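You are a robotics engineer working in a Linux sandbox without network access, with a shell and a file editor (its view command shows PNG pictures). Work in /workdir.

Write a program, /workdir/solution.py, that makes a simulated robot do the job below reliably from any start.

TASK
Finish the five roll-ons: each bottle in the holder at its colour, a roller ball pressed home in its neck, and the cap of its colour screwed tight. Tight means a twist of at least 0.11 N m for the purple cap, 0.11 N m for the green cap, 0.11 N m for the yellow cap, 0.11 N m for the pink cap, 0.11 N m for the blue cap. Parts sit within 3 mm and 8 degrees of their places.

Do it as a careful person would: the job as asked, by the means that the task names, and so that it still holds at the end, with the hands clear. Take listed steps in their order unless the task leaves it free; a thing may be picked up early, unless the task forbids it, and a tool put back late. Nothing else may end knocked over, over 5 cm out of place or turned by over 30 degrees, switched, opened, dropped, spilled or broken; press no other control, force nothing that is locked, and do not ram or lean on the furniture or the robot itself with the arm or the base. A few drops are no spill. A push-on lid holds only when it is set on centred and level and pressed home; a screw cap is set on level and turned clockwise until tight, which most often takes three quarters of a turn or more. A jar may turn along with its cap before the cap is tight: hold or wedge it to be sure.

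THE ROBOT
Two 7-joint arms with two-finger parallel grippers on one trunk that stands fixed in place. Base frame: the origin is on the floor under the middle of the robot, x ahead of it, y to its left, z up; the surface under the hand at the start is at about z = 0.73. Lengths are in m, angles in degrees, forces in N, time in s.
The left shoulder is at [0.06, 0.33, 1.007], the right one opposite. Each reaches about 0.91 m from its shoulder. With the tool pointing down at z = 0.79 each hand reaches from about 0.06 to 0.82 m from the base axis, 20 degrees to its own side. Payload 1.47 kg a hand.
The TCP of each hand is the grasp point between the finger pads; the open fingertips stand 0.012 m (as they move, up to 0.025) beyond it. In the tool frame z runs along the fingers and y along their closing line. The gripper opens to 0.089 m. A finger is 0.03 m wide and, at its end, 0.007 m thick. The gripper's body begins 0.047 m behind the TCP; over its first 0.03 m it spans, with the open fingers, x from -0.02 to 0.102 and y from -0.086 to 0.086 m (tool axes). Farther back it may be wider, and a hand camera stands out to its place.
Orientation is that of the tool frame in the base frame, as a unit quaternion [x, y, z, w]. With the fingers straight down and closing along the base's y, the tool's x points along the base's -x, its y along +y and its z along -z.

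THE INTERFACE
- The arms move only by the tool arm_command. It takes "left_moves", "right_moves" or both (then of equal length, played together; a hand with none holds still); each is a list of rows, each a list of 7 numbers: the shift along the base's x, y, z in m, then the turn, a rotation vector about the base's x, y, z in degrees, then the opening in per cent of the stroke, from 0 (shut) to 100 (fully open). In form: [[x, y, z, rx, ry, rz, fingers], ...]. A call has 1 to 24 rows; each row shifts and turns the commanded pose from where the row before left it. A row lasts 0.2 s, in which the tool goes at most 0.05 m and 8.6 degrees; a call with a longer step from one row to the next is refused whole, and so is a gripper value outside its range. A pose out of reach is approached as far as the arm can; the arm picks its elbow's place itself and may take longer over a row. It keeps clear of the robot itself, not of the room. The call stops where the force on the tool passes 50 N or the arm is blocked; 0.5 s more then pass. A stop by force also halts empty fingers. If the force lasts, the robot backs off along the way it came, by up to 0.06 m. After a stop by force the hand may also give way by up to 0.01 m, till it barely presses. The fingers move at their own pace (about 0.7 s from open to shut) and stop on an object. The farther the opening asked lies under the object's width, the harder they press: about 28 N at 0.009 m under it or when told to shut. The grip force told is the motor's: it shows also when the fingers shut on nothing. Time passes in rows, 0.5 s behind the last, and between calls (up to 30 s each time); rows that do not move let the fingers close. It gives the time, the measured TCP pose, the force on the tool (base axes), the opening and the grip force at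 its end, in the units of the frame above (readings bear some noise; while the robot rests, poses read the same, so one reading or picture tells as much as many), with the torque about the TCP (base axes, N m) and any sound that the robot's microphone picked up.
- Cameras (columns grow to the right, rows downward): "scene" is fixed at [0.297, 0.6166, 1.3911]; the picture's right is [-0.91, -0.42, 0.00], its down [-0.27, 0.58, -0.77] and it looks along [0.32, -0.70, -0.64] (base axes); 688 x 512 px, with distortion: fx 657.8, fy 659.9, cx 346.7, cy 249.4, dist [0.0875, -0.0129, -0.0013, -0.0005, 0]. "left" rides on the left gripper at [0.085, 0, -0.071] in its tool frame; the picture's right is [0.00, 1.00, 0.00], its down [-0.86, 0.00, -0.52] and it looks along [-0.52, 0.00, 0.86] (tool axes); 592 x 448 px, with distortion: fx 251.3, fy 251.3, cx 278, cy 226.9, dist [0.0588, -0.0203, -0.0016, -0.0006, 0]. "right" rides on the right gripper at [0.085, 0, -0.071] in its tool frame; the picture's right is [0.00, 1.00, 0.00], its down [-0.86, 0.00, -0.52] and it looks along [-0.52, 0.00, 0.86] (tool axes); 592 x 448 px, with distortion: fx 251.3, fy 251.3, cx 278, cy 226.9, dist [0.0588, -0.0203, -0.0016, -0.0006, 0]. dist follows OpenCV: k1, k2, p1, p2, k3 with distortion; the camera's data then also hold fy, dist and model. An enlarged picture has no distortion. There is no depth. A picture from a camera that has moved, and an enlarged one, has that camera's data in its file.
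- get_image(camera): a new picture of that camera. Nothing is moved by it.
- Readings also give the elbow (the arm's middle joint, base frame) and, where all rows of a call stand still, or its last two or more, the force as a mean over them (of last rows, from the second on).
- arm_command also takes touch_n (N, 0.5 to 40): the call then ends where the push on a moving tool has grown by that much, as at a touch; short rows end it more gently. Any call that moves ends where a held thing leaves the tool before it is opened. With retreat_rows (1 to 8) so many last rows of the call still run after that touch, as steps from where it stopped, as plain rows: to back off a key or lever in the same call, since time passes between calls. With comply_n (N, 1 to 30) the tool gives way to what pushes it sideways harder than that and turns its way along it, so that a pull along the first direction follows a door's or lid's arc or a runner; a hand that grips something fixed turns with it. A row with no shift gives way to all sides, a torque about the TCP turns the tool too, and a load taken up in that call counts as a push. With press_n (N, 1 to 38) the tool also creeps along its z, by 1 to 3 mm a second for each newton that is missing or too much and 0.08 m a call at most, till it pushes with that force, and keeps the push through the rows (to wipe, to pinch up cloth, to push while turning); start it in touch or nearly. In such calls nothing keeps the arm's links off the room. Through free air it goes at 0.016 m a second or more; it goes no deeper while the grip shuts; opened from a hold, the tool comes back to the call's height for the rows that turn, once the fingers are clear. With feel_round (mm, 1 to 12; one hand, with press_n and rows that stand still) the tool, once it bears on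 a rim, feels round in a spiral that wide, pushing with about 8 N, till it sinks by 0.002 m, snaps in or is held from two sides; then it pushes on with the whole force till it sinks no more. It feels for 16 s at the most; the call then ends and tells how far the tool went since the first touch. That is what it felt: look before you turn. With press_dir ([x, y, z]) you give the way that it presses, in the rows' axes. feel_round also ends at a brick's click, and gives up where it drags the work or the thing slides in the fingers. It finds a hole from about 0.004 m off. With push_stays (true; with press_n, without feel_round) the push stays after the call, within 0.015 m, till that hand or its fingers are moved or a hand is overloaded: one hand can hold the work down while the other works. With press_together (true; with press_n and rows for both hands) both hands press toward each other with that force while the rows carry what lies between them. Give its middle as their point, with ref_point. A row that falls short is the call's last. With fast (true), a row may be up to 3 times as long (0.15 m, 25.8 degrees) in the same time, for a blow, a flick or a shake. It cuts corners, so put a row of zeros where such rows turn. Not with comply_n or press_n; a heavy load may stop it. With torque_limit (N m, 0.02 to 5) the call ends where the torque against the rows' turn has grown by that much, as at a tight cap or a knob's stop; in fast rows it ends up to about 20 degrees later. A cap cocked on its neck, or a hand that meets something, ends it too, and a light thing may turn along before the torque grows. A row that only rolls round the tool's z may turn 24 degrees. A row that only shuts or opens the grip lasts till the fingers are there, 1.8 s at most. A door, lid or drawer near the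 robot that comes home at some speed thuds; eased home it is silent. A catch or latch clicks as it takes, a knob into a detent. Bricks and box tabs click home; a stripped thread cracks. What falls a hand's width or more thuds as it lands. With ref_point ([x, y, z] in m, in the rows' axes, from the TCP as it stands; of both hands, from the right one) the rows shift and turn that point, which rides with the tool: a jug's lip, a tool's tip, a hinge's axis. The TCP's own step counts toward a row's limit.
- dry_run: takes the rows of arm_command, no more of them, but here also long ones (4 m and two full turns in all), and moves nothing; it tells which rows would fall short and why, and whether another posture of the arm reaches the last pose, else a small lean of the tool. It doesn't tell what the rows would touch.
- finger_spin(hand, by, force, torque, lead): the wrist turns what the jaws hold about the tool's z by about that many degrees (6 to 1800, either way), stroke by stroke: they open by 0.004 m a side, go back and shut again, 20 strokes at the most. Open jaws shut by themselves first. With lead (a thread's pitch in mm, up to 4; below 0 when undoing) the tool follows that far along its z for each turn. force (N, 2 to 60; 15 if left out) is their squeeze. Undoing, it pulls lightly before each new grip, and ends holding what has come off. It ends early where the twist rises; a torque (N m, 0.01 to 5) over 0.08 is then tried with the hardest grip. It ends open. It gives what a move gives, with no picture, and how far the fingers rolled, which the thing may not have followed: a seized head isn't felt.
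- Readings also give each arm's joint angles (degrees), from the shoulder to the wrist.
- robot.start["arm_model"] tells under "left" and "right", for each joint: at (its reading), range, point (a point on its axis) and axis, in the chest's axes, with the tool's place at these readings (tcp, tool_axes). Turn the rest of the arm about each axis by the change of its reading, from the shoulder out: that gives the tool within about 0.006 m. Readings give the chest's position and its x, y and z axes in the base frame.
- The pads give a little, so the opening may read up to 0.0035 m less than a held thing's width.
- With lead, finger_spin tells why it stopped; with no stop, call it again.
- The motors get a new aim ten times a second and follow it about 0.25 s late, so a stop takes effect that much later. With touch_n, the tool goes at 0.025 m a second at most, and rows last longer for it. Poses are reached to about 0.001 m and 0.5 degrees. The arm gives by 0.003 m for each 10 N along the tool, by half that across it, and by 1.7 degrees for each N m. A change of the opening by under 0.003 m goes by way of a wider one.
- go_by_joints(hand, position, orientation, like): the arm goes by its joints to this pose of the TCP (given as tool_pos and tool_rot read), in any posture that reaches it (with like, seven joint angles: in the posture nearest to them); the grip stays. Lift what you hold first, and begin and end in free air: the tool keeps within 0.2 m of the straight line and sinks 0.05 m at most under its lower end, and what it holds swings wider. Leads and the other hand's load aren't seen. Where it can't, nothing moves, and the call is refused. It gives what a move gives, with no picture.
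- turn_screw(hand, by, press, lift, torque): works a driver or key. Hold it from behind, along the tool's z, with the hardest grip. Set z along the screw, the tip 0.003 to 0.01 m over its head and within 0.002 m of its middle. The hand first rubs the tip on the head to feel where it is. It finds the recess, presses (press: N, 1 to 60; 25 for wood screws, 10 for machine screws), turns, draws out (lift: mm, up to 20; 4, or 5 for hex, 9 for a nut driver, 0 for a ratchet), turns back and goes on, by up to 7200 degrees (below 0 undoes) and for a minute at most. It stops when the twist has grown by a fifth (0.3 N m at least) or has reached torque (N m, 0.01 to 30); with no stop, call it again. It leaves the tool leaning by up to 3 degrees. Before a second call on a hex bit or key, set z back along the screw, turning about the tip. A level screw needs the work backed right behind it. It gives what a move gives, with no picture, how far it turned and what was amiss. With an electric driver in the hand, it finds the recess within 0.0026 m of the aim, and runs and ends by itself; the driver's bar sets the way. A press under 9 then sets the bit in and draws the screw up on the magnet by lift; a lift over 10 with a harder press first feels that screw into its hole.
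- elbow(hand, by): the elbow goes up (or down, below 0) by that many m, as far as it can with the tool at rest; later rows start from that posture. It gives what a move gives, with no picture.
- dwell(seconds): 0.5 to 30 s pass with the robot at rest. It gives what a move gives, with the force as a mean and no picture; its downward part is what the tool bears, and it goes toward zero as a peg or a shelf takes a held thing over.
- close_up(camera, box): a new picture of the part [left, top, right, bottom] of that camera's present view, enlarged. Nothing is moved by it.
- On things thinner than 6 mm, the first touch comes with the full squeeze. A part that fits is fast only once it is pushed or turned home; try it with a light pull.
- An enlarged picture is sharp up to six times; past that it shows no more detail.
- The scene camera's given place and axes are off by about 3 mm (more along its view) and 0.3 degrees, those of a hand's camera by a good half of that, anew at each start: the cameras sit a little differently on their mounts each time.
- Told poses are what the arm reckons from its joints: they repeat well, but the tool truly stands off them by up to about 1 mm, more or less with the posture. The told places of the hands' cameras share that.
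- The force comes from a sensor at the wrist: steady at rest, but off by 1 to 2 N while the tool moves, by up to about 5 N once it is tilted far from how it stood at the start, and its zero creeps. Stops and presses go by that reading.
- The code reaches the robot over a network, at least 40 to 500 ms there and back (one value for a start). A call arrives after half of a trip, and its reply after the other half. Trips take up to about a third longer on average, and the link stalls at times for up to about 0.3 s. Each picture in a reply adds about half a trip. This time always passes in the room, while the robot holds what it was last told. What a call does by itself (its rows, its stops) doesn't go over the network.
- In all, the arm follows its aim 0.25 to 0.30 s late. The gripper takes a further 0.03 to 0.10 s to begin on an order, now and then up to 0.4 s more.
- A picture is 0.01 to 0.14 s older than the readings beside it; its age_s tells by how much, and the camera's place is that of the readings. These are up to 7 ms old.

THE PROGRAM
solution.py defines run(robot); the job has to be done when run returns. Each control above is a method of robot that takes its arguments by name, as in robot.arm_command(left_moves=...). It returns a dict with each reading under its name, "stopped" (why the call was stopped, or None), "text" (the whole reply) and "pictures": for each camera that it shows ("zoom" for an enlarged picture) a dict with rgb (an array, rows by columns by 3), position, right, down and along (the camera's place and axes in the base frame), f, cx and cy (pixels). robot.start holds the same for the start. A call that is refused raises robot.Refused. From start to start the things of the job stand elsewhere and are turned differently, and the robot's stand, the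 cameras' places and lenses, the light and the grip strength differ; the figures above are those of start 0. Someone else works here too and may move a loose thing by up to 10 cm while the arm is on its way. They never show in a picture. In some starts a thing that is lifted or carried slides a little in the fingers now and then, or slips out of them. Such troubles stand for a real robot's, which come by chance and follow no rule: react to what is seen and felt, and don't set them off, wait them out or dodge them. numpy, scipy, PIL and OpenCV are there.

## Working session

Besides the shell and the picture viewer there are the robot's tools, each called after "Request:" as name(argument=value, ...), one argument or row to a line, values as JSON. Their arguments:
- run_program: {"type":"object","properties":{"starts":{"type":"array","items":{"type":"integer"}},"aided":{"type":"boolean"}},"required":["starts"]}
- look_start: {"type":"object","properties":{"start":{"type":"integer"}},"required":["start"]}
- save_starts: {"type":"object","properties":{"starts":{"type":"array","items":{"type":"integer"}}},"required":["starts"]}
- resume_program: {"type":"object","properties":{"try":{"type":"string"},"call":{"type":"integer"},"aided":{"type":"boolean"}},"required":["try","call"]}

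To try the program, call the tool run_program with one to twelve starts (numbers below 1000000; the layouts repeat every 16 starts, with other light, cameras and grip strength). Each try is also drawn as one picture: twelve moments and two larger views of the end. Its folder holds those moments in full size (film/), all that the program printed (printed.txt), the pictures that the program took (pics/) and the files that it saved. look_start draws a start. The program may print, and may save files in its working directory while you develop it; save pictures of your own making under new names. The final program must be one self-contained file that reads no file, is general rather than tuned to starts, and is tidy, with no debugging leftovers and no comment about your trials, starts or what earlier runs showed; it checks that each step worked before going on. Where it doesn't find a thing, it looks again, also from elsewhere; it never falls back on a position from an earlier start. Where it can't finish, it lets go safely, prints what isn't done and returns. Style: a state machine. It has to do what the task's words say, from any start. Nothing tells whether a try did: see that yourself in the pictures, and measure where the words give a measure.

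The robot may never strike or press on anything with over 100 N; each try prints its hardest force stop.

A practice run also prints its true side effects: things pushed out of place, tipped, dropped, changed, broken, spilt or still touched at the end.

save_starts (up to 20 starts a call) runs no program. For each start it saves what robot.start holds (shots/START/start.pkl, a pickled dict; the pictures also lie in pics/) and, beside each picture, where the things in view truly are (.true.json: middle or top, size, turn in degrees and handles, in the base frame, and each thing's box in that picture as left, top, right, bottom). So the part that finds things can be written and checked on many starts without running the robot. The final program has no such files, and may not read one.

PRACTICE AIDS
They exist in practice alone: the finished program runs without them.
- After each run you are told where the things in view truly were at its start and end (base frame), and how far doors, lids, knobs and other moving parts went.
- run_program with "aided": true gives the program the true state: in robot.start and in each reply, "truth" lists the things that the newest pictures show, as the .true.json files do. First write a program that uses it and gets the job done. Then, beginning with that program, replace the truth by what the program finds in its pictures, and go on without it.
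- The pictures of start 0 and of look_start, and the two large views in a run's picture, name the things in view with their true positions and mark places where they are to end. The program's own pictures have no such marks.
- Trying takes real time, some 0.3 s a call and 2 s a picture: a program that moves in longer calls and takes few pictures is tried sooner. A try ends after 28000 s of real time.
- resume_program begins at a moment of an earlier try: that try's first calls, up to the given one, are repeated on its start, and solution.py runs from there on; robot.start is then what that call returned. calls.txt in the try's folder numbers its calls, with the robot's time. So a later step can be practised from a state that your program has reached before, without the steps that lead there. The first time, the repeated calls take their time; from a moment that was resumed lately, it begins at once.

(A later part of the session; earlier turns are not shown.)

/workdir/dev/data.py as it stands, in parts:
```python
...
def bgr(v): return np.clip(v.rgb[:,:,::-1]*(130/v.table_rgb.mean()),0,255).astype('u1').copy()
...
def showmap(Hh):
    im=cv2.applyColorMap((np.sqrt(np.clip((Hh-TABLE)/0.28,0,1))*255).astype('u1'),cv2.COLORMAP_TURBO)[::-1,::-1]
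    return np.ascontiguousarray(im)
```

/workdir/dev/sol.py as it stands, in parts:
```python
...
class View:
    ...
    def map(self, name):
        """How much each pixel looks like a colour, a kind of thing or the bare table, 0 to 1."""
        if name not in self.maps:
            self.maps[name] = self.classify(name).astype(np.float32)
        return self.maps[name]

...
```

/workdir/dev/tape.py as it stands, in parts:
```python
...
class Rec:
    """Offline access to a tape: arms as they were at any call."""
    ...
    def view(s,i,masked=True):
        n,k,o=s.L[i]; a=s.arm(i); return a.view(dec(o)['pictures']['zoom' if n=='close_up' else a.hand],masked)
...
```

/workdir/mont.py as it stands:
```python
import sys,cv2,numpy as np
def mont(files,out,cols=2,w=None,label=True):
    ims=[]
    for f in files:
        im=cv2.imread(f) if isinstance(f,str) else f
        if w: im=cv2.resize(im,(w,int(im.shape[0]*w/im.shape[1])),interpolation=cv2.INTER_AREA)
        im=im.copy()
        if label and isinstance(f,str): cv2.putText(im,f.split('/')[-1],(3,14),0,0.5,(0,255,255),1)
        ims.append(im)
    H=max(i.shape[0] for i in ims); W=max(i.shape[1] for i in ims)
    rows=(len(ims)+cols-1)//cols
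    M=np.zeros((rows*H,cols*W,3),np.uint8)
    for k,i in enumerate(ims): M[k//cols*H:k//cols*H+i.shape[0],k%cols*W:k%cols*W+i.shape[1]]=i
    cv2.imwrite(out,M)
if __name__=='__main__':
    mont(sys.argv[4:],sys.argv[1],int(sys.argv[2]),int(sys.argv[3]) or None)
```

```bash
cd /workdir && cat dev/tape.py dev/ed.py dev/cases.py; sed -n 120,280p runs/011_start3/dev.txt | cut -c1-230
```

```text
import pickle,sys,numpy as np,cv2,glob,re
sys.path.insert(0,'/workdir'); sys.path.insert(0,'/workdir/dev')
from sol import *
from data import bgr,classes,draw,showmap,mont
np.set_printoptions(precision=4,suppress=True,linewidth=200)
def tape(run):
    L=[]
    with open(f'/workdir/runs/{run}/tape.pkl','rb') as f:
        while True:
            try: L.append(pickle.load(f))
            except (EOFError,pickle.UnpicklingError): break
    return L
def dec(o):
    o=dict(o)
    if o.get('pictures'): o['pictures']={k:{**v,'rgb':cv2.imdecode(v['rgb'],1)} for k,v in o['pictures'].items()}
    return o
class Rec:
    """Offline access to a tape: arms as they were at any call."""
    Refused=ValueError
    def __init__(s,run):
        s.L=tape(run); s.start=dec(s.L[0][2]); s.arms={h:Arm(s,h) for h in HANDS}; s.run=run
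        s.log=open(f'/workdir/runs/{run}/dev.txt').read().split('\n')
        for h in HANDS:
            pics=[i for i,(n,k,o) in enumerate(s.L) if n=='get_image' and k['camera']==h][:5]
            zoom=[i for i,(n,k,o) in enumerate(s.L) if n=='close_up' and k['camera']==h][0]
            a=s.arms[h]; a.table_rgb=table_colour([s.view(i) for i in pics[1:]])
            v=s.view(zoom,False); e,sc=camera_error(v,a.pose.p,v.axes.T@CAMERA_AXES); a.camera_at=CAMERA_AT+e
    def arm(s,i,h=None):
        h=h or s.L[i][1]['camera']; a=s.arms[h]
        while h+'_tool_pos' not in s.L[i][2]: i-=1
        a.read(s.L[i][2]); return a
    def view(s,i,masked=True):
        n,k,o=s.L[i]; a=s.arm(i); return a.view(dec(o)['pictures']['zoom' if n=='close_up' else a.hand],masked)
    def truth(s,i):
        while not s.L[i][2].get('truth'): i-=1
        return s.L[i][2]['truth']
    def true(s,i,name,near=None):
        T=[t for t in s.truth(i) if t['name']==name]
        return T[0] if near is None else min(T,key=lambda t:np.linalg.norm(np.array(t['centre'])-near))
    def calls(s,a,b):
        for i in range(a,b+1):
            n,k,o=s.L[i]; h=k.get('hand') or k.get('camera') or ('left' if 'left_moves' in k else 'right')
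            rows=np.array(k.get(h+'_moves',[[0]*7]))
            print(i,n,h[0],len(rows),rows.sum(0)[:6].round(3),round(rows[-1][6]),{a:b for a,b in k.items() if 'moves' not in a and a not in('hand','camera')},o.get(h+'_tool_pos',''),o.get(h+'_joint angles',''),o.get(h+'_grip_width',''),(o.get('stopped') or '')[:70],[l[:260] for l in o['text'].split('\n') if not l.startswith(('t:','left_','right_','chest','stopped')) and l] if n in('arm_command','dry_run','finger_spin') else '')
def events(r):
    """(type, call, kind, colour, logged middle, yaw, tilt)"""
    out=[]
    for l in r.log:
        m=re.match(r'\[ *(\d+) +[\d.]+\] +(refit|held|seated) (\w+) (\w+) \[([^\]]*)\] yaw (\S+) tilt (\S+)',l)
        if m: out.append((m[2],int(m[1]),m[4],None if m[4]=='ball' else m[3],np.array(m[5].split(),float),float(m[6]),float(m[7])))
    return out
def grasps(r):
    """for each pick: approach call, grip call, held calls"""
    E=events(r); out=[]
    for k,e in enumerate(E):
        if e[0]=='refit':
            H=[]
            for f in E[k+1:]:
                if f[0]=='refit': break
                if f[0]=='held': H.append(f[1])
            if H:
                h=r.L[e[1]][1]['camera']
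                g=[i for i in range(e[1],H[0]) if r.L[i][0]=='arm_command' and h+'_moves' in r.L[i][1] and r.L[i][1][h+'_moves'][0][6]==0][0]
                out.append((e,h,g,H))
    return out
if __name__=='__main__':
    Rec(sys.argv[1]).calls(int(sys.argv[2]),int(sys.argv[3]))
def edit(p,*pairs):
    p='/workdir/dev/'+p; s=open(p).read()
    for a,b in pairs:
        if isinstance(a,tuple):
            i=s.index(a[0]); j=s.index(a[1],i) if a[1] else len(s); s=s[:i]+b+s[j:]
        else:
            assert s.count(a)==1,(p,a,s.count(a)); s=s.replace(a,b)
    open(p,'w').write(s)
"""Close looks from tapes, with the true state."""
from tape import *
def cases(run):
    r=Rec(run); state=None; out=[]
    for l in r.log:
        m=re.match(r'\[ *(\d+) +[\d.]+\] ([A-Z_]+) (\w+) (\w+)$',l)
        if m: state=(m[2],m[3])
        m=re.match(r'\[ *(\d+) +[\d.]+\] +holder \[([^\]]*)\] yaw (\S+)',l)
        if m and state[0] in('ALIGN','CHECK'): out.append((int(m[1]),*state))
    return r,out
def true_scene(r,i,yaw=None):
    """Scene from the truth; also the true held part"""
    T=r.truth(i); sc=Scene(); h=[t for t in r.L[0][2]['truth'] if t['name']=='bottle holder'][0]
    h=([t for t in T if t['name']=='bottle holder'] or [h])[0]
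    sc.holder=standing('holder',list(COLOURS),h['centre'],TABLE,h['yaw'] if yaw is None else yaw)
    a=r.arm(i); held=[]; seen={}
    for j in range(i+1):
        for t in r.L[j][2].get('truth') or []:
            if t['name'].split()[-1] in('bottle','cap'): seen[t['name']]=t
    balls=[t for t in T if t['name']=='roller ball']
    for t in list(seen.values())+balls:
        c,k=t['name'].split(); c=None if k=='ball' else c; p=np.array(t['centre'])
        th=standing(k,c,p,p[2]-LENGTH[k]/2,t['yaw'])
        if np.linalg.norm(p-a.pose.p)<0.04 and a.holds(k): held.append(th); continue
        for col in COLOURS:
            if gap(p,pocket(sc.holder,col))<0.004 and abs(p[2]-sc.seat(k,col).middle[2])<0.008:
                sc.filled[col]=max(sc.filled[col],KINDS.index(k)+1); break
        else: sc.loose.append(th)
    return sc,held
[ 159  245.1]     refit roller ball [0.583  0.0459 0.743 ] yaw 0 tilt 0.0 score 0.77 | err [-0.  -0.1  0. ] true yaw 143 tilt 0
[ 159  245.1] GRASP pink left
[ 161  251.9]     arm_command 5  [] [0.5827, 0.0458, 0.7662] [-0.2, -0.1, 0.2] 0.03
[ 163  255.6] CARRY pink left
[ 164  257.7] ALIGN pink left
[ 167  258.8]     held roller ball [ 0.5076 -0.1041  0.865 ] yaw -15 tilt 0.2 score 0.00 | err [-0.4 -0.1  0. ] true yaw 128 tilt 0 in hand [ 0.3  0.  23.2] w 0.0149
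[ 167  258.8]      holder [ 0.5037 -0.0458  0.7294] yaw -85.8 score 0.84 | err [-0.3  0.2 -0.6] true yaw -86 tilt 0
[ 167  258.8]     seated pink bottle [ 0.5079 -0.1032  0.7777] yaw -86 tilt 0.0 score 0.50 | err [-0.1 -0.2 -0.3] true yaw -176 tilt 0 off [-0.   0.4  0.2]
[ 167  258.8] SEAT pink left
[ 169  262.9]     arm_command 5  [] [0.5077, -0.1033, 0.8544] [-0.3, -0.1, 0.1] 0.0149
[ 170  267.1]     arm_command 20 stopped in row 18 (left hand): the force on the tool changed by as much as was asked; the  ['heard: snap'] [0.5086, -0.1053, 0.8403] [-1.0, 0.2, 1.1] 0.0149
[ 170  267.1]     let go [ 1.  -2.4 -0.3] w 0.0149
[ 172  269.8] CHECK pink left
[ 176  272.1]      holder [ 0.5042 -0.0461  0.7296] yaw -85.9 score 0.88 | err [ 0.2 -0.1 -0.4] true yaw -86 tilt 0
[ 176  272.1]     count 2 [0.75, 0.89, 0.02]
[ 176  272.1]     seated roller ball [ 0.5088 -0.1041  0.8186] yaw -86 tilt 0.0 score 0.75 | err [ 0.8 -0.1  0.6] true yaw 127 tilt 1 off [ 0.5 -0.2  1.1]
[ 176  272.1] PLAN roller ball left cost 0.0 grip [0.6142 0.1285 0.7669] 345/0 open 0.03 -> purple [0.496  0.0696 0.8415] 330/0
[ 176  272.1] APPROACH purple left
[ 180  278.0]     refit roller ball [0.6143 0.1277 0.743 ] yaw 0 tilt 0.0 score 0.81 | err [ 0.3 -0.3  0. ] true yaw 116 tilt 0
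[ 180  278.0] GRASP purple left
[ 182  284.9]     arm_command 5  [] [0.6147, 0.1276, 0.7667] [-0.4, 0.1, 0.2] 0.0297
[ 184  287.6]   !! Trouble the fingers did not shut on the roller ball
[ 184  287.6] RECOVER purple left
[ 185  289.9] SURVEY purple left
[ 196  306.4]      elbow [-3.1, -44.8, -17.7, 146.8, -12.9, 77.0, -12.9]
[ 205  317.6]      holder [ 0.5041 -0.0456  0.73  ] yaw -86.0 score 0.74 | err [0.1 0.4 0. ] true yaw -86 tilt 0
[ 205  317.6]      roller ball [ 0.7451 -0.1214  0.743 ] yaw 0 tilt 0.0 score 0.91 | err [0.1 0.6 0. ] true yaw 148 tilt 0
[ 205  317.6]      roller ball [0.6239 0.0756 0.743 ] yaw 0 tilt 0.0 score 0.86 | err [-0.1  0.6  0. ] true yaw 115 tilt 0
[ 205  317.6]      roller ball [ 0.7248 -0.055   0.743 ] yaw 0 tilt 0.0 score 0.84 | err [-0.2  0.   0. ] true yaw 32 tilt 0
[ 205  317.6]      roller ball [ 0.6657 -0.0555  0.75  ] yaw 0 tilt 0.0 score 0.82 | err [ 0.7  0.5 -0. ] true yaw 93 tilt 0
[ 205  317.6]      purple cap [ 0.6036 -0.2773  0.7475] yaw 0 tilt 0.0 score 0.78 | err [ 0.6 -0.3  0.5] true yaw 83 tilt 0
[ 205  317.6]      green cap [ 0.6762 -0.2053  0.7475] yaw 0 tilt 0.0 score 0.84 | err [0.2 0.7 0.5] true yaw -2 tilt 0
[ 205  317.6]      yellow cap [ 0.5277 -0.271   0.7475] yaw 0 tilt 0.0 score 0.98 | err [ 0.7 -0.   0.5] true yaw -171 tilt 0
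[ 205  317.6]      pink cap [ 0.7332 -0.1882  0.7475] yaw 0 tilt 0.0 score 0.94 | err [ 1.2 -0.2  0.5] true yaw -144 tilt 0
[ 205  317.6]      blue cap [ 0.5883 -0.3304  0.7475] yaw 0 tilt 0.0 score 0.77 | err [1.3 0.6 0.5] true yaw -137 tilt 0
[ 205  317.6] PLAN roller ball right cost 0.0 grip [ 0.6657 -0.0555  0.7739] 30/0 open 0.03 -> purple [0.496  0.0701 0.8419] 45/0
[ 205  317.6] APPROACH purple right
[ 209  327.8]     refit roller ball [ 0.665  -0.0559  0.75  ] yaw 0 tilt 0.0 score 0.91 | err [ 0.   0.1 -0. ] true yaw 93 tilt 0
[ 209  327.8] GRASP purple right
[ 211  334.5]     arm_command 5  [] [0.6653, -0.0563, 0.7737] [0.2, -0.1, 1.0] 0.03
[ 213  338.0] CARRY purple right
[ 214  340.4] ALIGN purple right
[ 217  341.5]     held roller ball [0.4962 0.0701 0.8649] yaw 16 tilt 0.3 score 0.00 | err [-0.8  0.1 -0.1] true yaw 109 tilt 0 in hand [ 0.3  0.  23.7] w 0.0149
[ 217  341.5]      holder [ 0.5041 -0.0456  0.7306] yaw -85.8 score 0.90 | err [0.1 0.4 0.6] true yaw -86 tilt 0
[ 217  341.5]     seated purple bottle [0.4959 0.0703 0.7788] yaw -86 tilt 0.0 score 0.56 | err [-0.1  0.3  0.8] true yaw 94 tilt 0 off [0.2 0.3 0.2]
[ 217  341.5] SEAT purple right
[ 219  345.7]     arm_command 5  [] [0.496, 0.0704, 0.856] [0.2, 0.2, 0.9] 0.0149
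[ 220  349.7]     arm_command 20 stopped in row 17 (right hand): the force on the tool changed by as much as was asked; the ['heard: snap'] [0.4965, 0.0704, 0.8413] [0.1, 0.3, 1.5] 0.0149
[ 220  349.7]     let go [ 0.9  0.3 -1. ] w 0.0149
[ 222  352.4] CHECK purple right
[ 226  354.8]      holder [ 0.5041 -0.0459  0.7303] yaw -85.6 score 0.82 | err [0.1 0.1 0.3] true yaw -86 tilt 0
[ 226  354.8]     count 2 [0.84, 0.9, 0.0]
[ 226  354.8]     seated roller ball [0.4953 0.07   0.8182] yaw -86 tilt 0.0 score 0.77 | err [ 0.3 -0.   0.2] true yaw 108 tilt 1 off [ 0.1  0.2 -0.1]
[ 226  354.8] PLAN roller ball left cost 0.1 grip [0.6239 0.0756 0.7669] 300/0 open 0.03 -> blue [ 0.5129 -0.1616  0.8422] 315/0
[ 226  354.8] APPROACH blue right
[ 231  366.1]     refit roller ball [0.6237 0.0751 0.743 ] yaw 0 tilt 0.0 score 0.63 | err [-0.3  0.1  0. ] true yaw 115 tilt 0
[ 231  366.1]   !! Trouble the roller ball is not where it was
[ 231  366.1] RECOVER blue left
[ 231  366.1] SURVEY blue left
[ 242  383.6]      elbow [-7.5, -43.6, -14.4, 146.4, -10.1, 76.8, -15.7]
[ 251  395.6]      holder [ 0.5041 -0.0457  0.73  ] yaw -85.9 score 0.76 | err [0.1 0.3 0. ] true yaw -86 tilt 0
[ 251  395.6]      purple cap [ 0.6038 -0.2777  0.7475] yaw 0 tilt 0.0 score 0.90 | err [ 0.8 -0.7  0.5] true yaw 83 tilt 0
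[ 251  395.6]      roller ball [ 0.7251 -0.0546  0.743 ] yaw 0 tilt 0.0 score 0.94 | err [0.1 0.4 0. ] true yaw 32 tilt 0
[ 251  395.6]      roller ball [ 0.7453 -0.1218  0.743 ] yaw 0 tilt 0.0 score 0.93 | err [0.3 0.2 0. ] true yaw 148 tilt 0
[ 251  395.6]      roller ball [0.9206 0.6009 0.7384] yaw -121 tilt 97.0 score 0.68 | err [296.6 525.9  -4.6] true yaw 115 tilt 0
[ 251  395.6]      green cap [ 0.6763 -0.2052  0.7475] yaw 0 tilt 0.0 score 0.77 | err [0.3 0.8 0.5] true yaw -2 tilt 0
[ 251  395.6]      yellow cap [ 0.5279 -0.2714  0.7475] yaw 0 tilt 0.0 score 0.87 | err [ 0.9 -0.4  0.5] true yaw -171 tilt 0
[ 251  395.6]      pink cap [ 0.7331 -0.1889  0.7475] yaw 0 tilt 0.0 score 0.94 | err [ 1.1 -0.9  0.5] true yaw -144 tilt 0
[ 251  395.6]      blue cap [ 0.5881 -0.3306  0.7475] yaw 0 tilt 0.0 score 0.85 | err [1.1 0.4 0.5] true yaw -137 tilt 0
[ 251  395.6] PLAN roller ball right cost 0.8 grip [ 0.722  -0.0564  0.7671] 30/8 open 0.03 -> yellow [ 0.5011 -0.0475  0.8421] 30/8
[ 251  395.6] APPROACH yellow right
[ 255  404.9]     refit roller ball [ 0.7245 -0.0552  0.743 ] yaw 0 tilt 0.0 score 0.92 | err [-0.5 -0.2  0. ] true yaw 32 tilt 0
[ 255  404.9] GRASP yellow right
[ 257  412.2]     arm_command 5  [] [0.7213, -0.0572, 0.7677] [0.4, -0.1, 1.0] 0.03
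[ 259  415.9] CARRY yellow right
[ 260  418.4] ALIGN yellow right
[ 263  419.4]     held roller ball [ 0.5045 -0.0458  0.8653] yaw -1 tilt 0.6 score 0.00 | err [-0.5  0.2 -0.7] true yaw 32 tilt 1 in hand [ 0.4  0.  25.2] w 0.0149
[ 263  419.4]      holder [ 0.5039 -0.046   0.7303] yaw -85.8 score 0.87 | err [-0.1  0.   0.3] true yaw -86 tilt 0
[ 263  419.4]     seated yellow bottle [ 0.5035 -0.046   0.7785] yaw -86 tilt 0.0 score 0.40 | err [-0.5 -0.   0.5] true yaw 94 tilt 0 off [-0.4 -0.1  0.2]
[ 263  419.4] SEAT yellow right
[ 265  423.6]     arm_command 5  [] [0.5002, -0.0479, 0.857] [0.2, 0.0, 0.7] 0.0149
[ 266  427.6]     arm_command 20 stopped in row 17 (right hand): the force on the tool changed by as much as was asked; the ['heard: snap'] [0.5009, -0.0475, 0.841] [-0.4, -0.2, 1.0] 0.0149
[ 266  427.6]     let go [ 1.   0.6 -2.2] w 0.0149
[ 268  430.3] CHECK yellow right
[ 272  432.7]      holder [ 0.5037 -0.0459  0.7305] yaw -85.7 score 0.86 | err [-0.3  0.1  0.5] true yaw -86 tilt 0
[ 272  432.7]     count 2 [0.98, 0.91, 0.0]
[ 272  432.7]     seated roller ball [ 0.504  -0.0458  0.8192] yaw -86 tilt 0.0 score 0.79 | err [-0.   0.2  1.2] true yaw 32 tilt 1 off [0.3 0.2 0.7]
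[ 272  432.7] PLAN roller ball right cost 1.2 grip [ 0.7393 -0.1253  0.7668] 30/16 open 0.03 -> blue [ 0.5057 -0.1634  0.8423] 15/16
[ 272  432.7] APPROACH blue right
[ 276  438.0]     refit roller ball [ 0.7446 -0.1223  0.743 ] yaw 0 tilt 0.0 score 0.94 | err [-0.4 -0.3  0. ] true yaw 148 tilt 0
[ 276  438.0] GRASP blue right
[ 278  445.1]     arm_command 5  [] [0.7392, -0.1259, 0.7658] [-0.1, -0.3, 0.4] 0.0297
[ 280  449.0] CARRY blue right
[ 281  451.5] ALIGN blue right
[ 284  452.6]     held roller ball [ 0.5118 -0.1618  0.8641] yaw -15 tilt 0.2 score 0.00 | err [-1.2  0.2 -0.9] true yaw 133 tilt 0 in hand [-0.4  0.  24.7] w 0.0149
[ 284  452.6]      holder [ 0.5038 -0.0459  0.7299] yaw -85.7 score 0.83 | err [-0.2  0.1 -0.1] true yaw -86 tilt 0
[ 284  452.6]     seated blue bottle [ 0.5123 -0.1617  0.7781] yaw -85 tilt 0.0 score 0.64 | err [0.3 0.3 0.1] true yaw 94 tilt 0 off [-0.2 -0.2  0.2]
[ 284  452.6] SEAT blue right
[ 286  456.6]     arm_command 5  [] [0.5069, -0.1634, 0.8564] [0.3, 0.1, 0.7] 0.0149
[ 287  460.5]     arm_command 20 stopped in row 17 (right hand): the force on the tool changed by as much as was asked; the ['heard: snap'] [0.509, -0.1628, 0.8415] [-0.5, -0.8, 1.5] 0.0149
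[ 287  460.5]     let go [ 2.9  0.6 -0.3] w 0.0149
[ 289  463.2] CHECK blue right
[ 293  466.0]      holder [ 0.5033 -0.0459  0.7299] yaw -85.8 score 0.87 | err [-0.7  0.1 -0.1] true yaw -86 tilt 0
[ 293  466.0]     count 2 [0.88, 0.87, 0.0]
[ 293  466.0]     seated roller ball [ 0.5123 -0.1614  0.8189] yaw -86 tilt 0.0 score 0.84 | err [0.3 0.6 0.9] true yaw 134 tilt 1 off [0.5 0.1 1. ]
[ 293  466.0]   !! Trouble there is no way to take the roller ball
[ 293  466.0] RECOVER green right
[ 293  466.0] SURVEY green right
[ 311  492.4]      holder [ 0.5042 -0.0459  0.73  ] yaw -86.0 score 0.73 | err [0.2 0.1 0. ] true yaw -86 tilt 0
[ 311  492.4]      purple cap [ 0.6031 -0.2775  0.7475] yaw 0 tilt 0.0 score 0.84 | err [ 0.1 -0.5  0.5] true yaw 83 tilt 0
[ 311  492.4]      roller ball [0.6839 0.3649 0.743 ] yaw 0 tilt 0.0 score 0.56 | err [ 59.9 289.9   0. ] true yaw 115 tilt 0
[ 311  492.4]      green cap [ 0.6763 -0.2052  0.7475] yaw 0 tilt 0.0 score 0.86 | err [0.3 0.8 0.5] true yaw -2 tilt 0
[ 311  492.4]      yellow cap [ 0.5274 -0.2716  0.7475] yaw 0 tilt 0.0 score 0.89 | err [ 0.4 -0.6  0.5] true yaw -171 tilt 0
[ 311  492.4]      pink cap [ 0.7327 -0.1886  0.7475] yaw 0 tilt 0.0 score 0.92 | err [ 0.7 -0.6  0.5] true yaw -144 tilt 0
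[ 311  492.4]      blue cap [ 0.5877 -0.3311  0.7475] yaw 0 tilt 0.0 score 0.82 | err [ 0.7 -0.1  0.5] true yaw -137 tilt 0
[ 311  492.4] PLAN roller ball left cost 0.3 grip [0.6839 0.3649 0.7669] 45/0 open 0.03 -> green [0.5002 0.012  0.8419] 330/0
[ 311  492.4] APPROACH green left
[ 315  501.6]     refit roller ball [0.6823 0.3608 0.743 ] yaw 0 tilt 0.0 score 0.45 | err [ 58.3 285.8   0. ] true yaw 115 tilt 0
[ 315  501.6]   !! Trouble the roller ball is not where it was
[ 315  501.6] RECOVER green left
[ 315  501.6] SURVEY green left
[ 326  518.7]      elbow [-17.8, -43.0, -6.8, 147.2, -4.8, 75.4, -22.0]
[ 334  528.4]      holder [ 0.504  -0.0457  0.73  ] yaw -85.9 score 0.75 | err [0.  0.3 0. ] true yaw -86 tilt 0
[ 334  528.4]      purple cap [ 0.6037 -0.277   0.7475] yaw 0 tilt 0.0 score 0.81 | err [0.7 0.  0.5] true yaw 83 tilt 0
[ 334  528.4]      roller ball [0.621  0.3624 0.743 ] yaw 0 tilt 0.0 score 0.58 | err [ -3.  287.4   0. ] true yaw 115 tilt 0
[ 334  528.4]      green cap [ 0.6764 -0.2053  0.7475] yaw 0 tilt 0.0 score 0.84 | err [0.4 0.7 0.5] true yaw -2 tilt 0
[ 334  528.4]      yellow cap [ 0.5276 -0.271   0.7475] yaw 0 tilt 0.0 score 0.97 | err [ 0.6 -0.   0.5] true yaw -171 tilt 0
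[ 334  528.4]      pink cap [ 0.7333 -0.1879  0.7475] yaw 0 tilt 0.0 score 0.95 | err [1.3 0.1 0.5] true yaw -144 tilt 0
[ 334  528.4]      blue cap [ 0.5883 -0.3304  0.7475] yaw 0 tilt 0.0 score 0.79 | err [1.3 0.6 0.5] true yaw -137 tilt 0
[ 334  528.4] PLAN roller ball left cost 0.4 grip [0.6176 0.3615 0.7671] 15/8 open 0.03 -> green [0.4969 0.0139 0.8421] 330/8
[ 334  528.4] APPROACH green right
[ 336  537.2]      elbow [-7.4, -44.0, -14.6, 147.0, -10.5, 76.3, -15.2]
[ 340  541.5]     refit roller ball [0.6189 0.361  0.7384] yaw -118 tilt 97.0 score 0.43 | err [ -5.1 286.   -4.6] true yaw 115 tilt 0
[ 340  541.5]   !! Trouble the roller ball is not where it was
[ 340  541.5] RECOVER green left
[ 340  541.5] SURVEY green left
[ 351  558.4]      elbow [-6.3, -43.8, -15.8, 146.5, -10.9, 76.7, -15.3]
[ 359  568.8]      holder [ 0.5042 -0.0458  0.73  ] yaw -85.9 score 0.75 | err [0.2 0.2 0. ] true yaw -86 tilt 0
[ 359  568.8]      purple cap [ 0.6036 -0.2777  0.7475] yaw 0 tilt 0.0 score 0.89 | err [ 0.6 -0.7  0.5] true yaw 83 tilt 0
[ 359  568.8]      roller ball [0.9224 0.6007 0.7384] yaw 49 tilt 97.0 score 0.53 | err [298.4 525.7  -4.6] true yaw 115 tilt 0
[ 359  568.8]      green cap [ 0.6761 -0.2051  0.7475] yaw 0 tilt 0.0 score 0.76 | err [0.1 0.9 0.5] true yaw -2 tilt 0
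[ 359  568.8]      yellow cap [ 0.528  -0.2716  0.7475] yaw 0 tilt 0.0 score 0.87 | err [ 1.  -0.6  0.5] true yaw -171 tilt 0
[ 359  568.8]      pink cap [ 0.7331 -0.1887  0.7475] yaw 0 tilt 0.0 score 0.95 | err [ 1.1 -0.7  0.5] true yaw -144 tilt 0
[ 359  568.8]      blue cap [ 0.5882 -0.3308  0.7475] yaw 0 tilt 0.0 score 0.86 | err [1.2 0.2 0.5] true yaw -137 tilt 0
[ 359  568.8]   !! Trouble there is no way to take the roller ball
[ 359  568.8] RECOVER green right
[ 359  568.8] SURVEY green right
[ 369  588.6]      elbow [-9.0, -43.7, -13.3, 146.9, -9.6, 76.2, -16.4]
[ 377  598.7]      holder [ 0.5042 -0.0458  0.73  ] yaw -86.0 score 0.74 | err [0.2 0.2 0. ] true yaw -86 tilt 0
[ 377  598.7]      purple cap [ 0.6031 -0.2774  0.7475] yaw 0 tilt 0.0 score 0.85 | err [ 0.1 -0.4  0.5] true yaw 83 tilt 0
[ 377  598.7]      green cap [ 0.6767 -0.205   0.7475] yaw 0 tilt 0.0 score 0.86 | err [0.7 1.  0.5] true yaw -2 tilt 0
[ 377  598.7]      yellow cap [ 0.5277 -0.2714  0.7475] yaw 0 tilt 0.0 score 0.88 | err [ 0.7 -0.4  0.5] true yaw -171 tilt 0
[ 377  598.7]      pink cap [ 0.7328 -0.1885  0.7475] yaw 0 tilt 0.0 score 0.91 | err [ 0.8 -0.5  0.5] true yaw -144 tilt 0
[ 377  598.7]      blue cap [ 0.5879 -0.3311  0.7475] yaw 0 tilt 0.0 score 0.85 | err [ 0.9 -0.1  0.5] true yaw -137 tilt 0
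[ 377  598.7]   !! Trouble no ball for the green roll-on is to be seen
[ 377  598.7] RECOVER green left
[ 377  598.7] SURVEY green left
[ 379  607.0]      elbow [-0.7, -32.0, -10.2, 143.1, -4.3, 58.6, -8.0]
[ 388  619.1]      elbow [-12.9, -43.1, -10.6, 146.9, -7.3, 75.9, -18.9]
[ 396  628.8]      holder [ 0.504  -0.0458  0.73  ] yaw -86.0 score 0.75 | err [-0.   0.2  0. ] true yaw -86 tilt 0
[ 396  628.8]      purple cap [ 0.6035 -0.2774  0.7475] yaw 0 tilt 0.0 score 0.81 | err [ 0.5 -0.4  0.5] true yaw 83 tilt 0
```

```bash
cd /workdir && cat dev/data.py | head -80; cat > tmp/c1.py <<'E'
import sys; sys.path.insert(0,'/workdir/dev')
from tape import *
r=Rec('011_start3')
ims=[]
for i in (231,315,340,180):
    v=r.view(i); ims+= [cv2.resize(bgr(v),(440,333)), cv2.resize(showmap(v,'white') if False else (np.dstack([v.map('white')]*3)*255).astype(np.uint8),(440,333))]
cv2.imwrite('tmp/a.png',np.vstack([np.hstack(ims[0::2]),np.hstack(ims[1::2])]))
E
python3 tmp/c1.py
```

```text
import pickle,sys,numpy as np,cv2
sys.path.insert(0,'/workdir'); sys.path.insert(0,'/workdir/dev')
from sol import *
from mont import mont
def mkview(e,ref=None,shift=0):
    p,R=e['pose']; v=View(e['pic'],p+R@CAMERA_AT,ref)
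    v.hide([q@R.T+p for q in finger_pieces(e['w'])+BODY_PIECES[:1]],0.002*v.focal[0]/0.1)
    v.tag=e['tag']; v.hand=e['hand']; v.e=e
    return v
def load(run):
    L=pickle.load(open(f'/workdir/runs/{run}/log.pkl','rb')); V=[mkview(e) for e in L]
    for h in HANDS:
        ref=table_colour([v for v in V if v.hand==h and v.tag=='survey'])
        for v in V:
            if v.hand==h: v.table_rgb=ref
        f=[v for v in V if v.hand==h and v.tag=='fingers'][0]; f.clear[:]=1; p=f.e['pose'][0]; R=f.axes.T@CAMERA_AXES; f.origin=p+R@CAMERA_AT
        c,_=camera_error(f,p,R)
        for v in V:
            if v.hand==h: v.origin=v.e['pose'][0]+v.axes.T@CAMERA_AXES@(CAMERA_AT+c)
    return V
def bgr(v): return np.clip(v.rgb[:,:,::-1]*(130/v.table_rgb.mean()),0,255).astype('u1').copy()
BG={'purple':(200,0,130),'green':(0,170,0),'yellow':(0,220,230),'pink':(200,150,255),'blue':(255,80,0),'glass':(0,0,255),'white':(255,255,255),'table':(70,70,70),'brown':(0,80,130)}
def classes(v):
    im=np.zeros(v.rgb.shape,'f4')
    for k in ('table','brown','white','glass')+COLOURS:
        m=v.map(k)[...,None]; im=im*(1-m)+m*np.array(BG[k])
    im[v.clear<.5]=im[v.clear<.5]*0.4+(60,40,0)
    return im.astype('u1')
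def draw(v,things,im=None,reach=0.002,sharp=True):
    im=bgr(v) if im is None else im
    for th in things:
        for name,pts,nor,step,lines in trace(th,v,reach):
            off,sure=find_edges(v,name,lines,sharp)
            for l,n,s,o,u in zip(lines,nor,step,off,sure):
                cv2.circle(im,tuple((l[10]*8).round().astype(int)),5,(0,255,0),-1,cv2.LINE_AA,3)
                if u>.3: cv2.circle(im,tuple(((l[10]+n*s*o)*8).round().astype(int)),5,(0,0,255),-1,cv2.LINE_AA,3)
    return im
def showmap(Hh):
    im=cv2.applyColorMap((np.sqrt(np.clip((Hh-TABLE)/0.28,0,1))*255).astype('u1'),cv2.COLORMAP_TURBO)[::-1,::-1]
    return np.ascontiguousarray(im)
```

View /workdir/tmp/a.png

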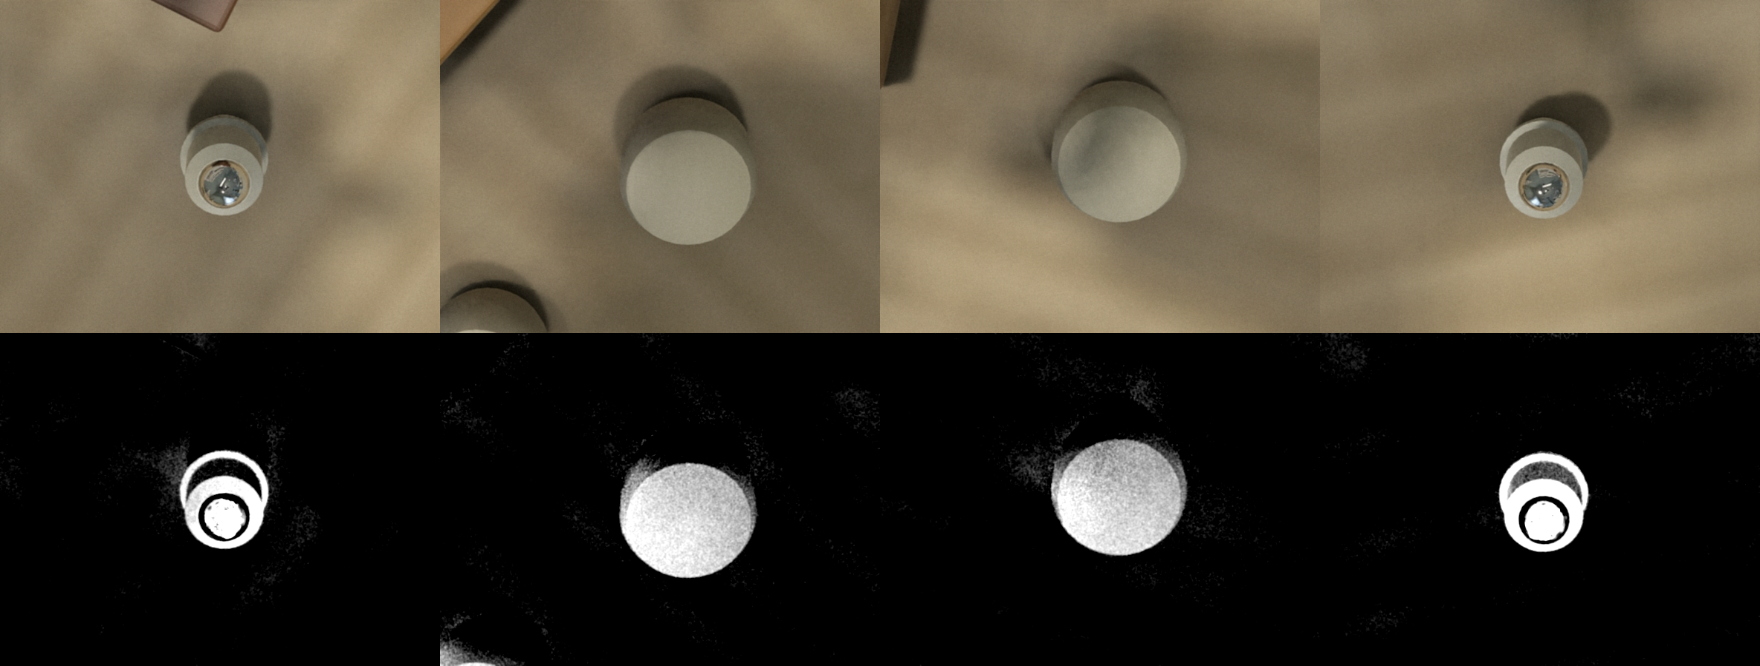

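```bash
cd /workdir && sed -n 1,18p runs/011_start2/dev.txt | cut -c1-160; echo ...;  sed -n 186,210p runs/011_start2/dev.txt | cut -c1-200; echo; sed -n 120,135p runs/011_start7/dev.txt | cut -c1-200;  sed -n 272,284p runs/011_start7/dev.txt | cut -c1-200; echo; sed -n 205,220p runs/011_start1/dev.txt | cut -c1-200; for i in 0 1 2 3 4 5 6 7; do grep -c elbow runs/011_start$i/dev.txt; done
```

```text
[   0    0.0] SURVEY None right
[   1    1.7]      elbow [51.8, -18.8, -39.1, 124.0, -12.4, 71.3, -161.7]
[   6   13.9]     camera left True [-0.7  1.2  2. ]
[  16   29.4]      elbow [-6.6, -44.4, -15.1, 147.0, -11.0, 76.6, -15.3]
[  20   32.8]     camera right True [-2.6  0.4 -0.6]
[  28   43.5]      holder [ 0.5209 -0.0682  0.73  ] yaw -86.2 score 0.86 | err [0.9 0.8 0. ] true yaw -86 tilt 0
[  28   43.5]      purple bottle [0.5201 0.1464 0.766 ] yaw 50 tilt 0.0 score 0.80 | err [0.1 1.4 0. ] true yaw 48 tilt 0
[  28   43.5]      roller ball [ 0.6713 -0.1013  0.75  ] yaw 0 tilt 0.0 score 0.83 | err [ 1.3  0.7 -0. ] true yaw 90 tilt 0
[  28   43.5]      roller ball [ 0.7451 -0.1571  0.743 ] yaw 0 tilt 0.0 score 0.82 | err [ 1.1 -0.1  0. ] true yaw 72 tilt 0
[  28   43.5]      roller ball [0.6484 0.1323 0.743 ] yaw 0 tilt 0.0 score 0.82 | err [-0.6  1.3  0. ] true yaw -51 tilt 0
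[  28   43.5]      roller ball [ 0.6113 -0.0181  0.743 ] yaw 0 tilt 0.0 score 0.73 | err [0.3 1.9 0. ] true yaw -2 tilt 0
[  28   43.5]      roller ball [0.7882 0.5663 0.7384] yaw -85 tilt 97.0 score 0.66 | err [139.2 435.3  -4.6] true yaw -51 tilt 0
[  28   43.5]      purple cap [ 0.5653 -0.2622  0.7475] yaw 0 tilt 0.0 score 0.71 | err [ 1.3 -0.2  0.5] true yaw 6 tilt 0
[  28   43.5]      green bottle [0.5877 0.1912 0.766 ] yaw 23 tilt 0.0 score 0.62 | err [-0.3  1.2  0. ] true yaw -69 tilt 0
[  28   43.5]      green cap [ 0.6167 -0.1939  0.7475] yaw 0 tilt 0.0 score 0.78 | err [0.7 1.1 0.5] true yaw -2 tilt 0
[  28   43.5]      yellow bottle [0.5475 0.2853 0.766 ] yaw 41 tilt 0.0 score 0.69 | err [0.5 1.3 0. ] true yaw -51 tilt 0
[  28   43.5]      yellow cap [ 0.3731 -0.2436  0.7475] yaw 0 tilt 0.0 score 0.92 | err [0.1 1.4 0.5] true yaw -17 tilt 0
[  28   43.5]      pink bottle [0.3891 0.0053 0.766 ] yaw -21 tilt 0.0 score 0.76 | err [0.1 2.3 0. ] true yaw -110 tilt 0
...
[ 238  406.9] CHECK green right
[ 242  409.8]      holder [ 0.5212 -0.0696  0.7293] yaw -86.0 score 0.88 | err [ 1.2 -0.6 -0.7] true yaw -86 tilt 0
[ 242  409.8]     count 2 [0.78, 0.86, 0.0]
[ 242  409.8]     seated roller ball [ 0.5175 -0.0115  0.8174] yaw -86 tilt 0.0 score 0.72 | err [ 0.5 -0.5 -0.6] true yaw 87 tilt 1 off [0.2 0.2 0.1]
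[ 242  409.8]   !! Trouble there is no way to take the roller ball
[ 242  409.8] RECOVER purple right
[ 242  409.8] SURVEY purple right
[ 253  429.4]      elbow [-27.3, -42.1, 0.7, 146.9, 0.3, 75.3, -27.2]
[ 262  441.2]      holder [ 0.521  -0.0686  0.73  ] yaw -86.3 score 0.64 | err [1.  0.4 0. ] true yaw -86 tilt 0
[ 262  441.2]      roller ball [ 0.6706 -0.0158  0.75  ] yaw 0 tilt 0.0 score 0.77 | err [ 0.6  2.2 -0. ] true yaw 90 tilt 0
[ 262  441.2]      purple cap [ 0.5657 -0.262   0.7475] yaw 0 tilt 0.0 score 0.78 | err [1.7 0.  0.5] true yaw 6 tilt 0
[ 262  441.2]      green cap [ 0.6162 -0.1954  0.7475] yaw 0 tilt 0.0 score 0.85 | err [ 0.2 -0.4  0.5] true yaw -2 tilt 0
[ 262  441.2]      yellow cap [ 0.3726 -0.2438  0.7475] yaw 0 tilt 0.0 score 0.89 | err [-0.4  1.2  0.5] true yaw -17 tilt 0
[ 262  441.2]      pink cap [ 0.6416 -0.3628  0.7475] yaw 0 tilt 0.0 score 0.90 | err [ 1.6 -0.8  0.5] true yaw -118 tilt 0
[ 262  441.2]      blue cap [ 0.5626 -0.3284  0.7475] yaw 0 tilt 0.0 score 0.87 | err [ 1.6 -0.4  0.5] true yaw -141 tilt 0
[ 262  441.2] PLAN roller ball left cost 0.4 grip [ 0.6676 -0.0141  0.7745] 330/8 open 0.03 -> purple [0.5104 0.0489 0.8425] 330/8
[ 262  441.2] APPROACH purple left
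[ 266  449.6]     refit roller ball [ 0.6698 -0.0169  0.75  ] yaw 0 tilt 0.0 score 0.72 | err [-0.2  1.1 -0. ] true yaw 90 tilt 0
[ 266  449.6] GRASP purple left
[ 268  456.6]     arm_command 5  [] [0.6667, -0.0152, 0.775] [0.0, -0.1, -0.1] 0.0301
[ 270  460.5] CARRY purple left
[ 271  462.6] ALIGN purple left
[ 274  463.8]     held roller ball [0.5137 0.0471 0.8646] yaw 0 tilt 0.3 score 0.00 | err [-0.3  0.1 -0.4] true yaw 91 tilt 1 in hand [ 0.1  0.  25.1] w 0.0147
[ 274  463.8]      holder [ 0.5204 -0.0683  0.7294] yaw -86.1 score 0.87 | err [ 0.4  0.7 -0.6] true yaw -86 tilt 0
[ 274  463.8]     seated purple bottle [0.5128 0.0472 0.7776] yaw -86 tilt 0.0 score 0.47 | err [-0.2  1.2 -0.4] true yaw 4 tilt 0 off [ 0.2 -0.3  0.2]

[ 154  247.1] CARRY yellow left
[ 155  251.2] ALIGN yellow left
[ 158  252.4]     held yellow bottle [0.528  0.0182 0.8882] yaw -85 tilt 0.0 score 0.00 | err [-0.  -0.8  0.2] true yaw -175 tilt 0 in hand [-0.6 -0.1 26.2] w 0.0301
[ 158  252.4]      holder [0.5276 0.0182 0.7297] yaw -85.4 score 0.97 | err [-0.4  0.2 -0.3] true yaw -85 tilt 0
[ 162  256.6]     held yellow bottle [0.5272 0.0179 0.8179] yaw -85 tilt 0.0 score 0.00 | err [ 0.2 -0.1  0.9] true yaw -175 tilt 0 in hand [-0.7 -0.1 26.3] w 0.0301
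[ 162  256.6]      holder [0.5278 0.0181 0.7299] yaw -85.3 score 0.97 | err [-0.2  0.1 -0.1] true yaw -85 tilt 0
[ 162  256.6] SEAT yellow left
[ 164  260.1]     arm_command 5  [] [0.5275, 0.0249, 0.8285] [-0.3, -0.1, -1.2] 0.0301
[ 165  264.4]     arm_command 6 stopped in row 18 (left hand): the force on the tool changed by as much as was asked; the  [] [0.5273, 0.0242, 0.8042] [-0.3, 0.0, 0.1] 0.0301
[ 165  264.4]     let go [ 0.1 -0.5  0.8] w 0.0301
[ 167  267.5] CHECK yellow left
[ 171  270.8]   !! Trouble the holder is not where it was
[ 171  270.8] RECOVER yellow left
[ 171  270.8] SURVEY yellow left
[ 182  289.5]      elbow [-4.9, -44.1, -16.5, 146.5, -11.7, 76.9, -14.3]
[ 183  290.5]      elbow [-171.9, 47.9, 154.1, 146.0, -19.1, 79.7, -6.3]
[ 336  539.3] ALIGN blue left
[ 339  540.5]     held blue cap [ 0.5372 -0.0973  0.8698] yaw 15 tilt 0.1 score 0.00 | err [ 0.2 -0.3 -0.2] true yaw -146 tilt 0 in hand [-0.4 -0.  20.8] w 0.0255
[ 339  540.5]      holder [0.5283 0.0181 0.7302] yaw -85.6 score 0.74 | err [0.3 0.1 0.2] true yaw -85 tilt 0
[ 339  540.5]     seated roller ball [ 0.5375 -0.0979  0.8182] yaw -86 tilt 0.0 score 0.54 | err [-0.5 -0.9  0.2] true yaw -29 tilt 1 off [ 0.3 -0.3 -0. ]
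[ 339  540.5] SEAT blue left
[ 341  544.9]     arm_command 5  [] [0.5378, -0.0978, 0.8589] [-0.5, -0.3, -0.4] 0.0255
[ 342  548.3]     arm_command 5 stopped in row 14 (left hand): the force on the tool changed by as much as was asked; the  [] [0.5381, -0.098, 0.8451] [-0.6, -0.2, -0.2] 0.0255
[ 342  548.3]     let go [0.3 0.2 6.1] w 0.0255
[ 344  551.1] CHECK blue left
[ 348  553.6]   !! Trouble the holder is not where it was
[ 348  553.6] RECOVER blue left
[ 348  553.6] SURVEY blue left
[ 353  563.4]      elbow [27.8, 8.1, -22.4, 110.2, 1.1, 40.1, 5.5]

[ 258  402.9]     refit roller ball [0.7299 0.1763 0.7384] yaw 101 tilt 97.0 score 0.76 | err [-0.1 -0.7  0.4] true yaw 127 tilt 97
[ 258  402.9] GRASP green left
[ 260  410.3]     arm_command 5  [] [0.7283, 0.1824, 0.7564] [-0.1, 0.2, -0.5] 0.0296
[ 262  414.2] CARRY green left
[ 263  417.6] SET_DOWN green left
[ 266  418.7]     held roller ball [0.3604 0.3168 0.86  ] yaw 179 tilt 96.8 score 0.00 | err [ 0.4 -0.2 -1. ] true yaw 149 tilt 97 in hand [ 6.3  0.  18.3] w 0.0172
[ 268  425.6]     arm_command 5  [] [0.3541, 0.315, 0.7642] [0.1, 0.2, -0.3] 0.0172
[ 269  429.2]     arm_command 3 stopped in row 15 (left hand): the force on the tool changed by as much as was asked; the  [] [0.3541, 0.3152, 0.7557] [-0.2, 0.3, -0.2] 0.0172
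[ 269  429.2]     let go [ 0.1 -0.8 -1.4] w 0.0172
[ 271  432.9] PLAN roller ball right cost 16.1 grip [0.3422 0.3154 0.7571] 359/59 open 0.03 -> None [ 0.3747 -0.0193  0.7586] 45/-38
[ 271  432.9] APPROACH green left
[ 276  443.7]   !! OutOfReach the right arm does not get to its place
[ 276  443.7] RECOVER green right
[ 276  443.7] SURVEY green right
[ 278  449.7]      elbow [8.1, -32.9, -17.7, 142.9, -9.5, 58.9, -3.5]
[ 282  454.8]      elbow [13.1, 4.7, -21.4, 113.7, 7.0, 40.5, -11.9]
28
26
6
15
11
2
8
105
```

```bash
cd /workdir && grep -h "refit roller" runs/011_start*/dev.txt runs/009*/dev.txt runs/010*/dev.txt | awk '{for(i=1;i<=NF;i++) if($i=="score") s=$(i+1); for(i=1;i<=NF;i++) if($i=="tilt" && !t) {t=$(i+1)}; print t, s; t=""}' | sort -k1,1n -k2,2n | awk '{a[$1]=a[$1]" "$2} END{for(k in a) print k": "a[k]}'; for k in "refit [a-z]* cap" "refit [a-z]* bottle" ; do grep -h "$k" runs/011_start*/dev.txt | grep -o "score [0-9.]*" | cut -d' ' -f2 | sort -n | tr '\n' ' '; echo; done;  grep -h "      holder" runs/011_start*/dev.txt | grep -o "score [0-9.]*" | cut -d' ' -f2 | sort -n | head -30| tr '\n' ' '
```

```text
97.0:  0.43 0.48 0.49 0.76 0.80 0.81 0.86 0.86 0.87 0.88 0.88 0.88 0.88 0.90 0.90 0.93 0.95 0.95 0.96
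0:  0.45 0.63 0.66 0.72 0.74 0.76 0.77 0.77 0.77 0.78 0.81 0.82 0.85 0.85 0.88 0.90 0.91 0.91 0.91 0.91 0.91 0.91 0.92 0.92 0.92 0.92 0.92 0.92 0.92 0.92 0.92 0.93 0.93 0.93 0.93 0.93 0.93 0.93 0.94 0.94 0.94 0.95 0.95 0.95 0.95 0.96 0.96 0.96 0.96 0.96 0.97 0.97 0.97 0.97 0.98 0.98 0.98 0.99 0.99
97:  0.00
0.75 0.80 0.82 0.82 0.84 0.86 0.87 0.88 0.89 0.93 0.94 0.94 0.95 0.95 0.95 0.95 0.95 0.95 0.96 0.96 0.97 0.98 0.98 0.98 0.98 0.98 0.99 0.99 0.99 0.99 0.99 1.00 1.00 1.00 1.00 1.00 1.00 1.00 1.00 1.00 
0.53 0.63 0.63 0.64 0.64 0.65 0.66 0.67 0.68 0.68 0.68 0.70 0.70 0.70 0.71 0.73 0.73 0.74 0.74 0.74 0.74 0.75 0.75 0.75 0.75 0.75 0.76 0.76 0.76 0.77 0.77 0.78 0.78 0.78 0.78 0.80 0.80 0.81 0.81 0.84 0.86 
0.64 0.65 0.66 0.72 0.72 0.73 0.73 0.73 0.73 0.74 0.74 0.74 0.74 0.75 0.75 0.75 0.75 0.75 0.76 0.77 0.77 0.77 0.77 0.78 0.79 0.79 0.79 0.80 0.80 0.81 
```

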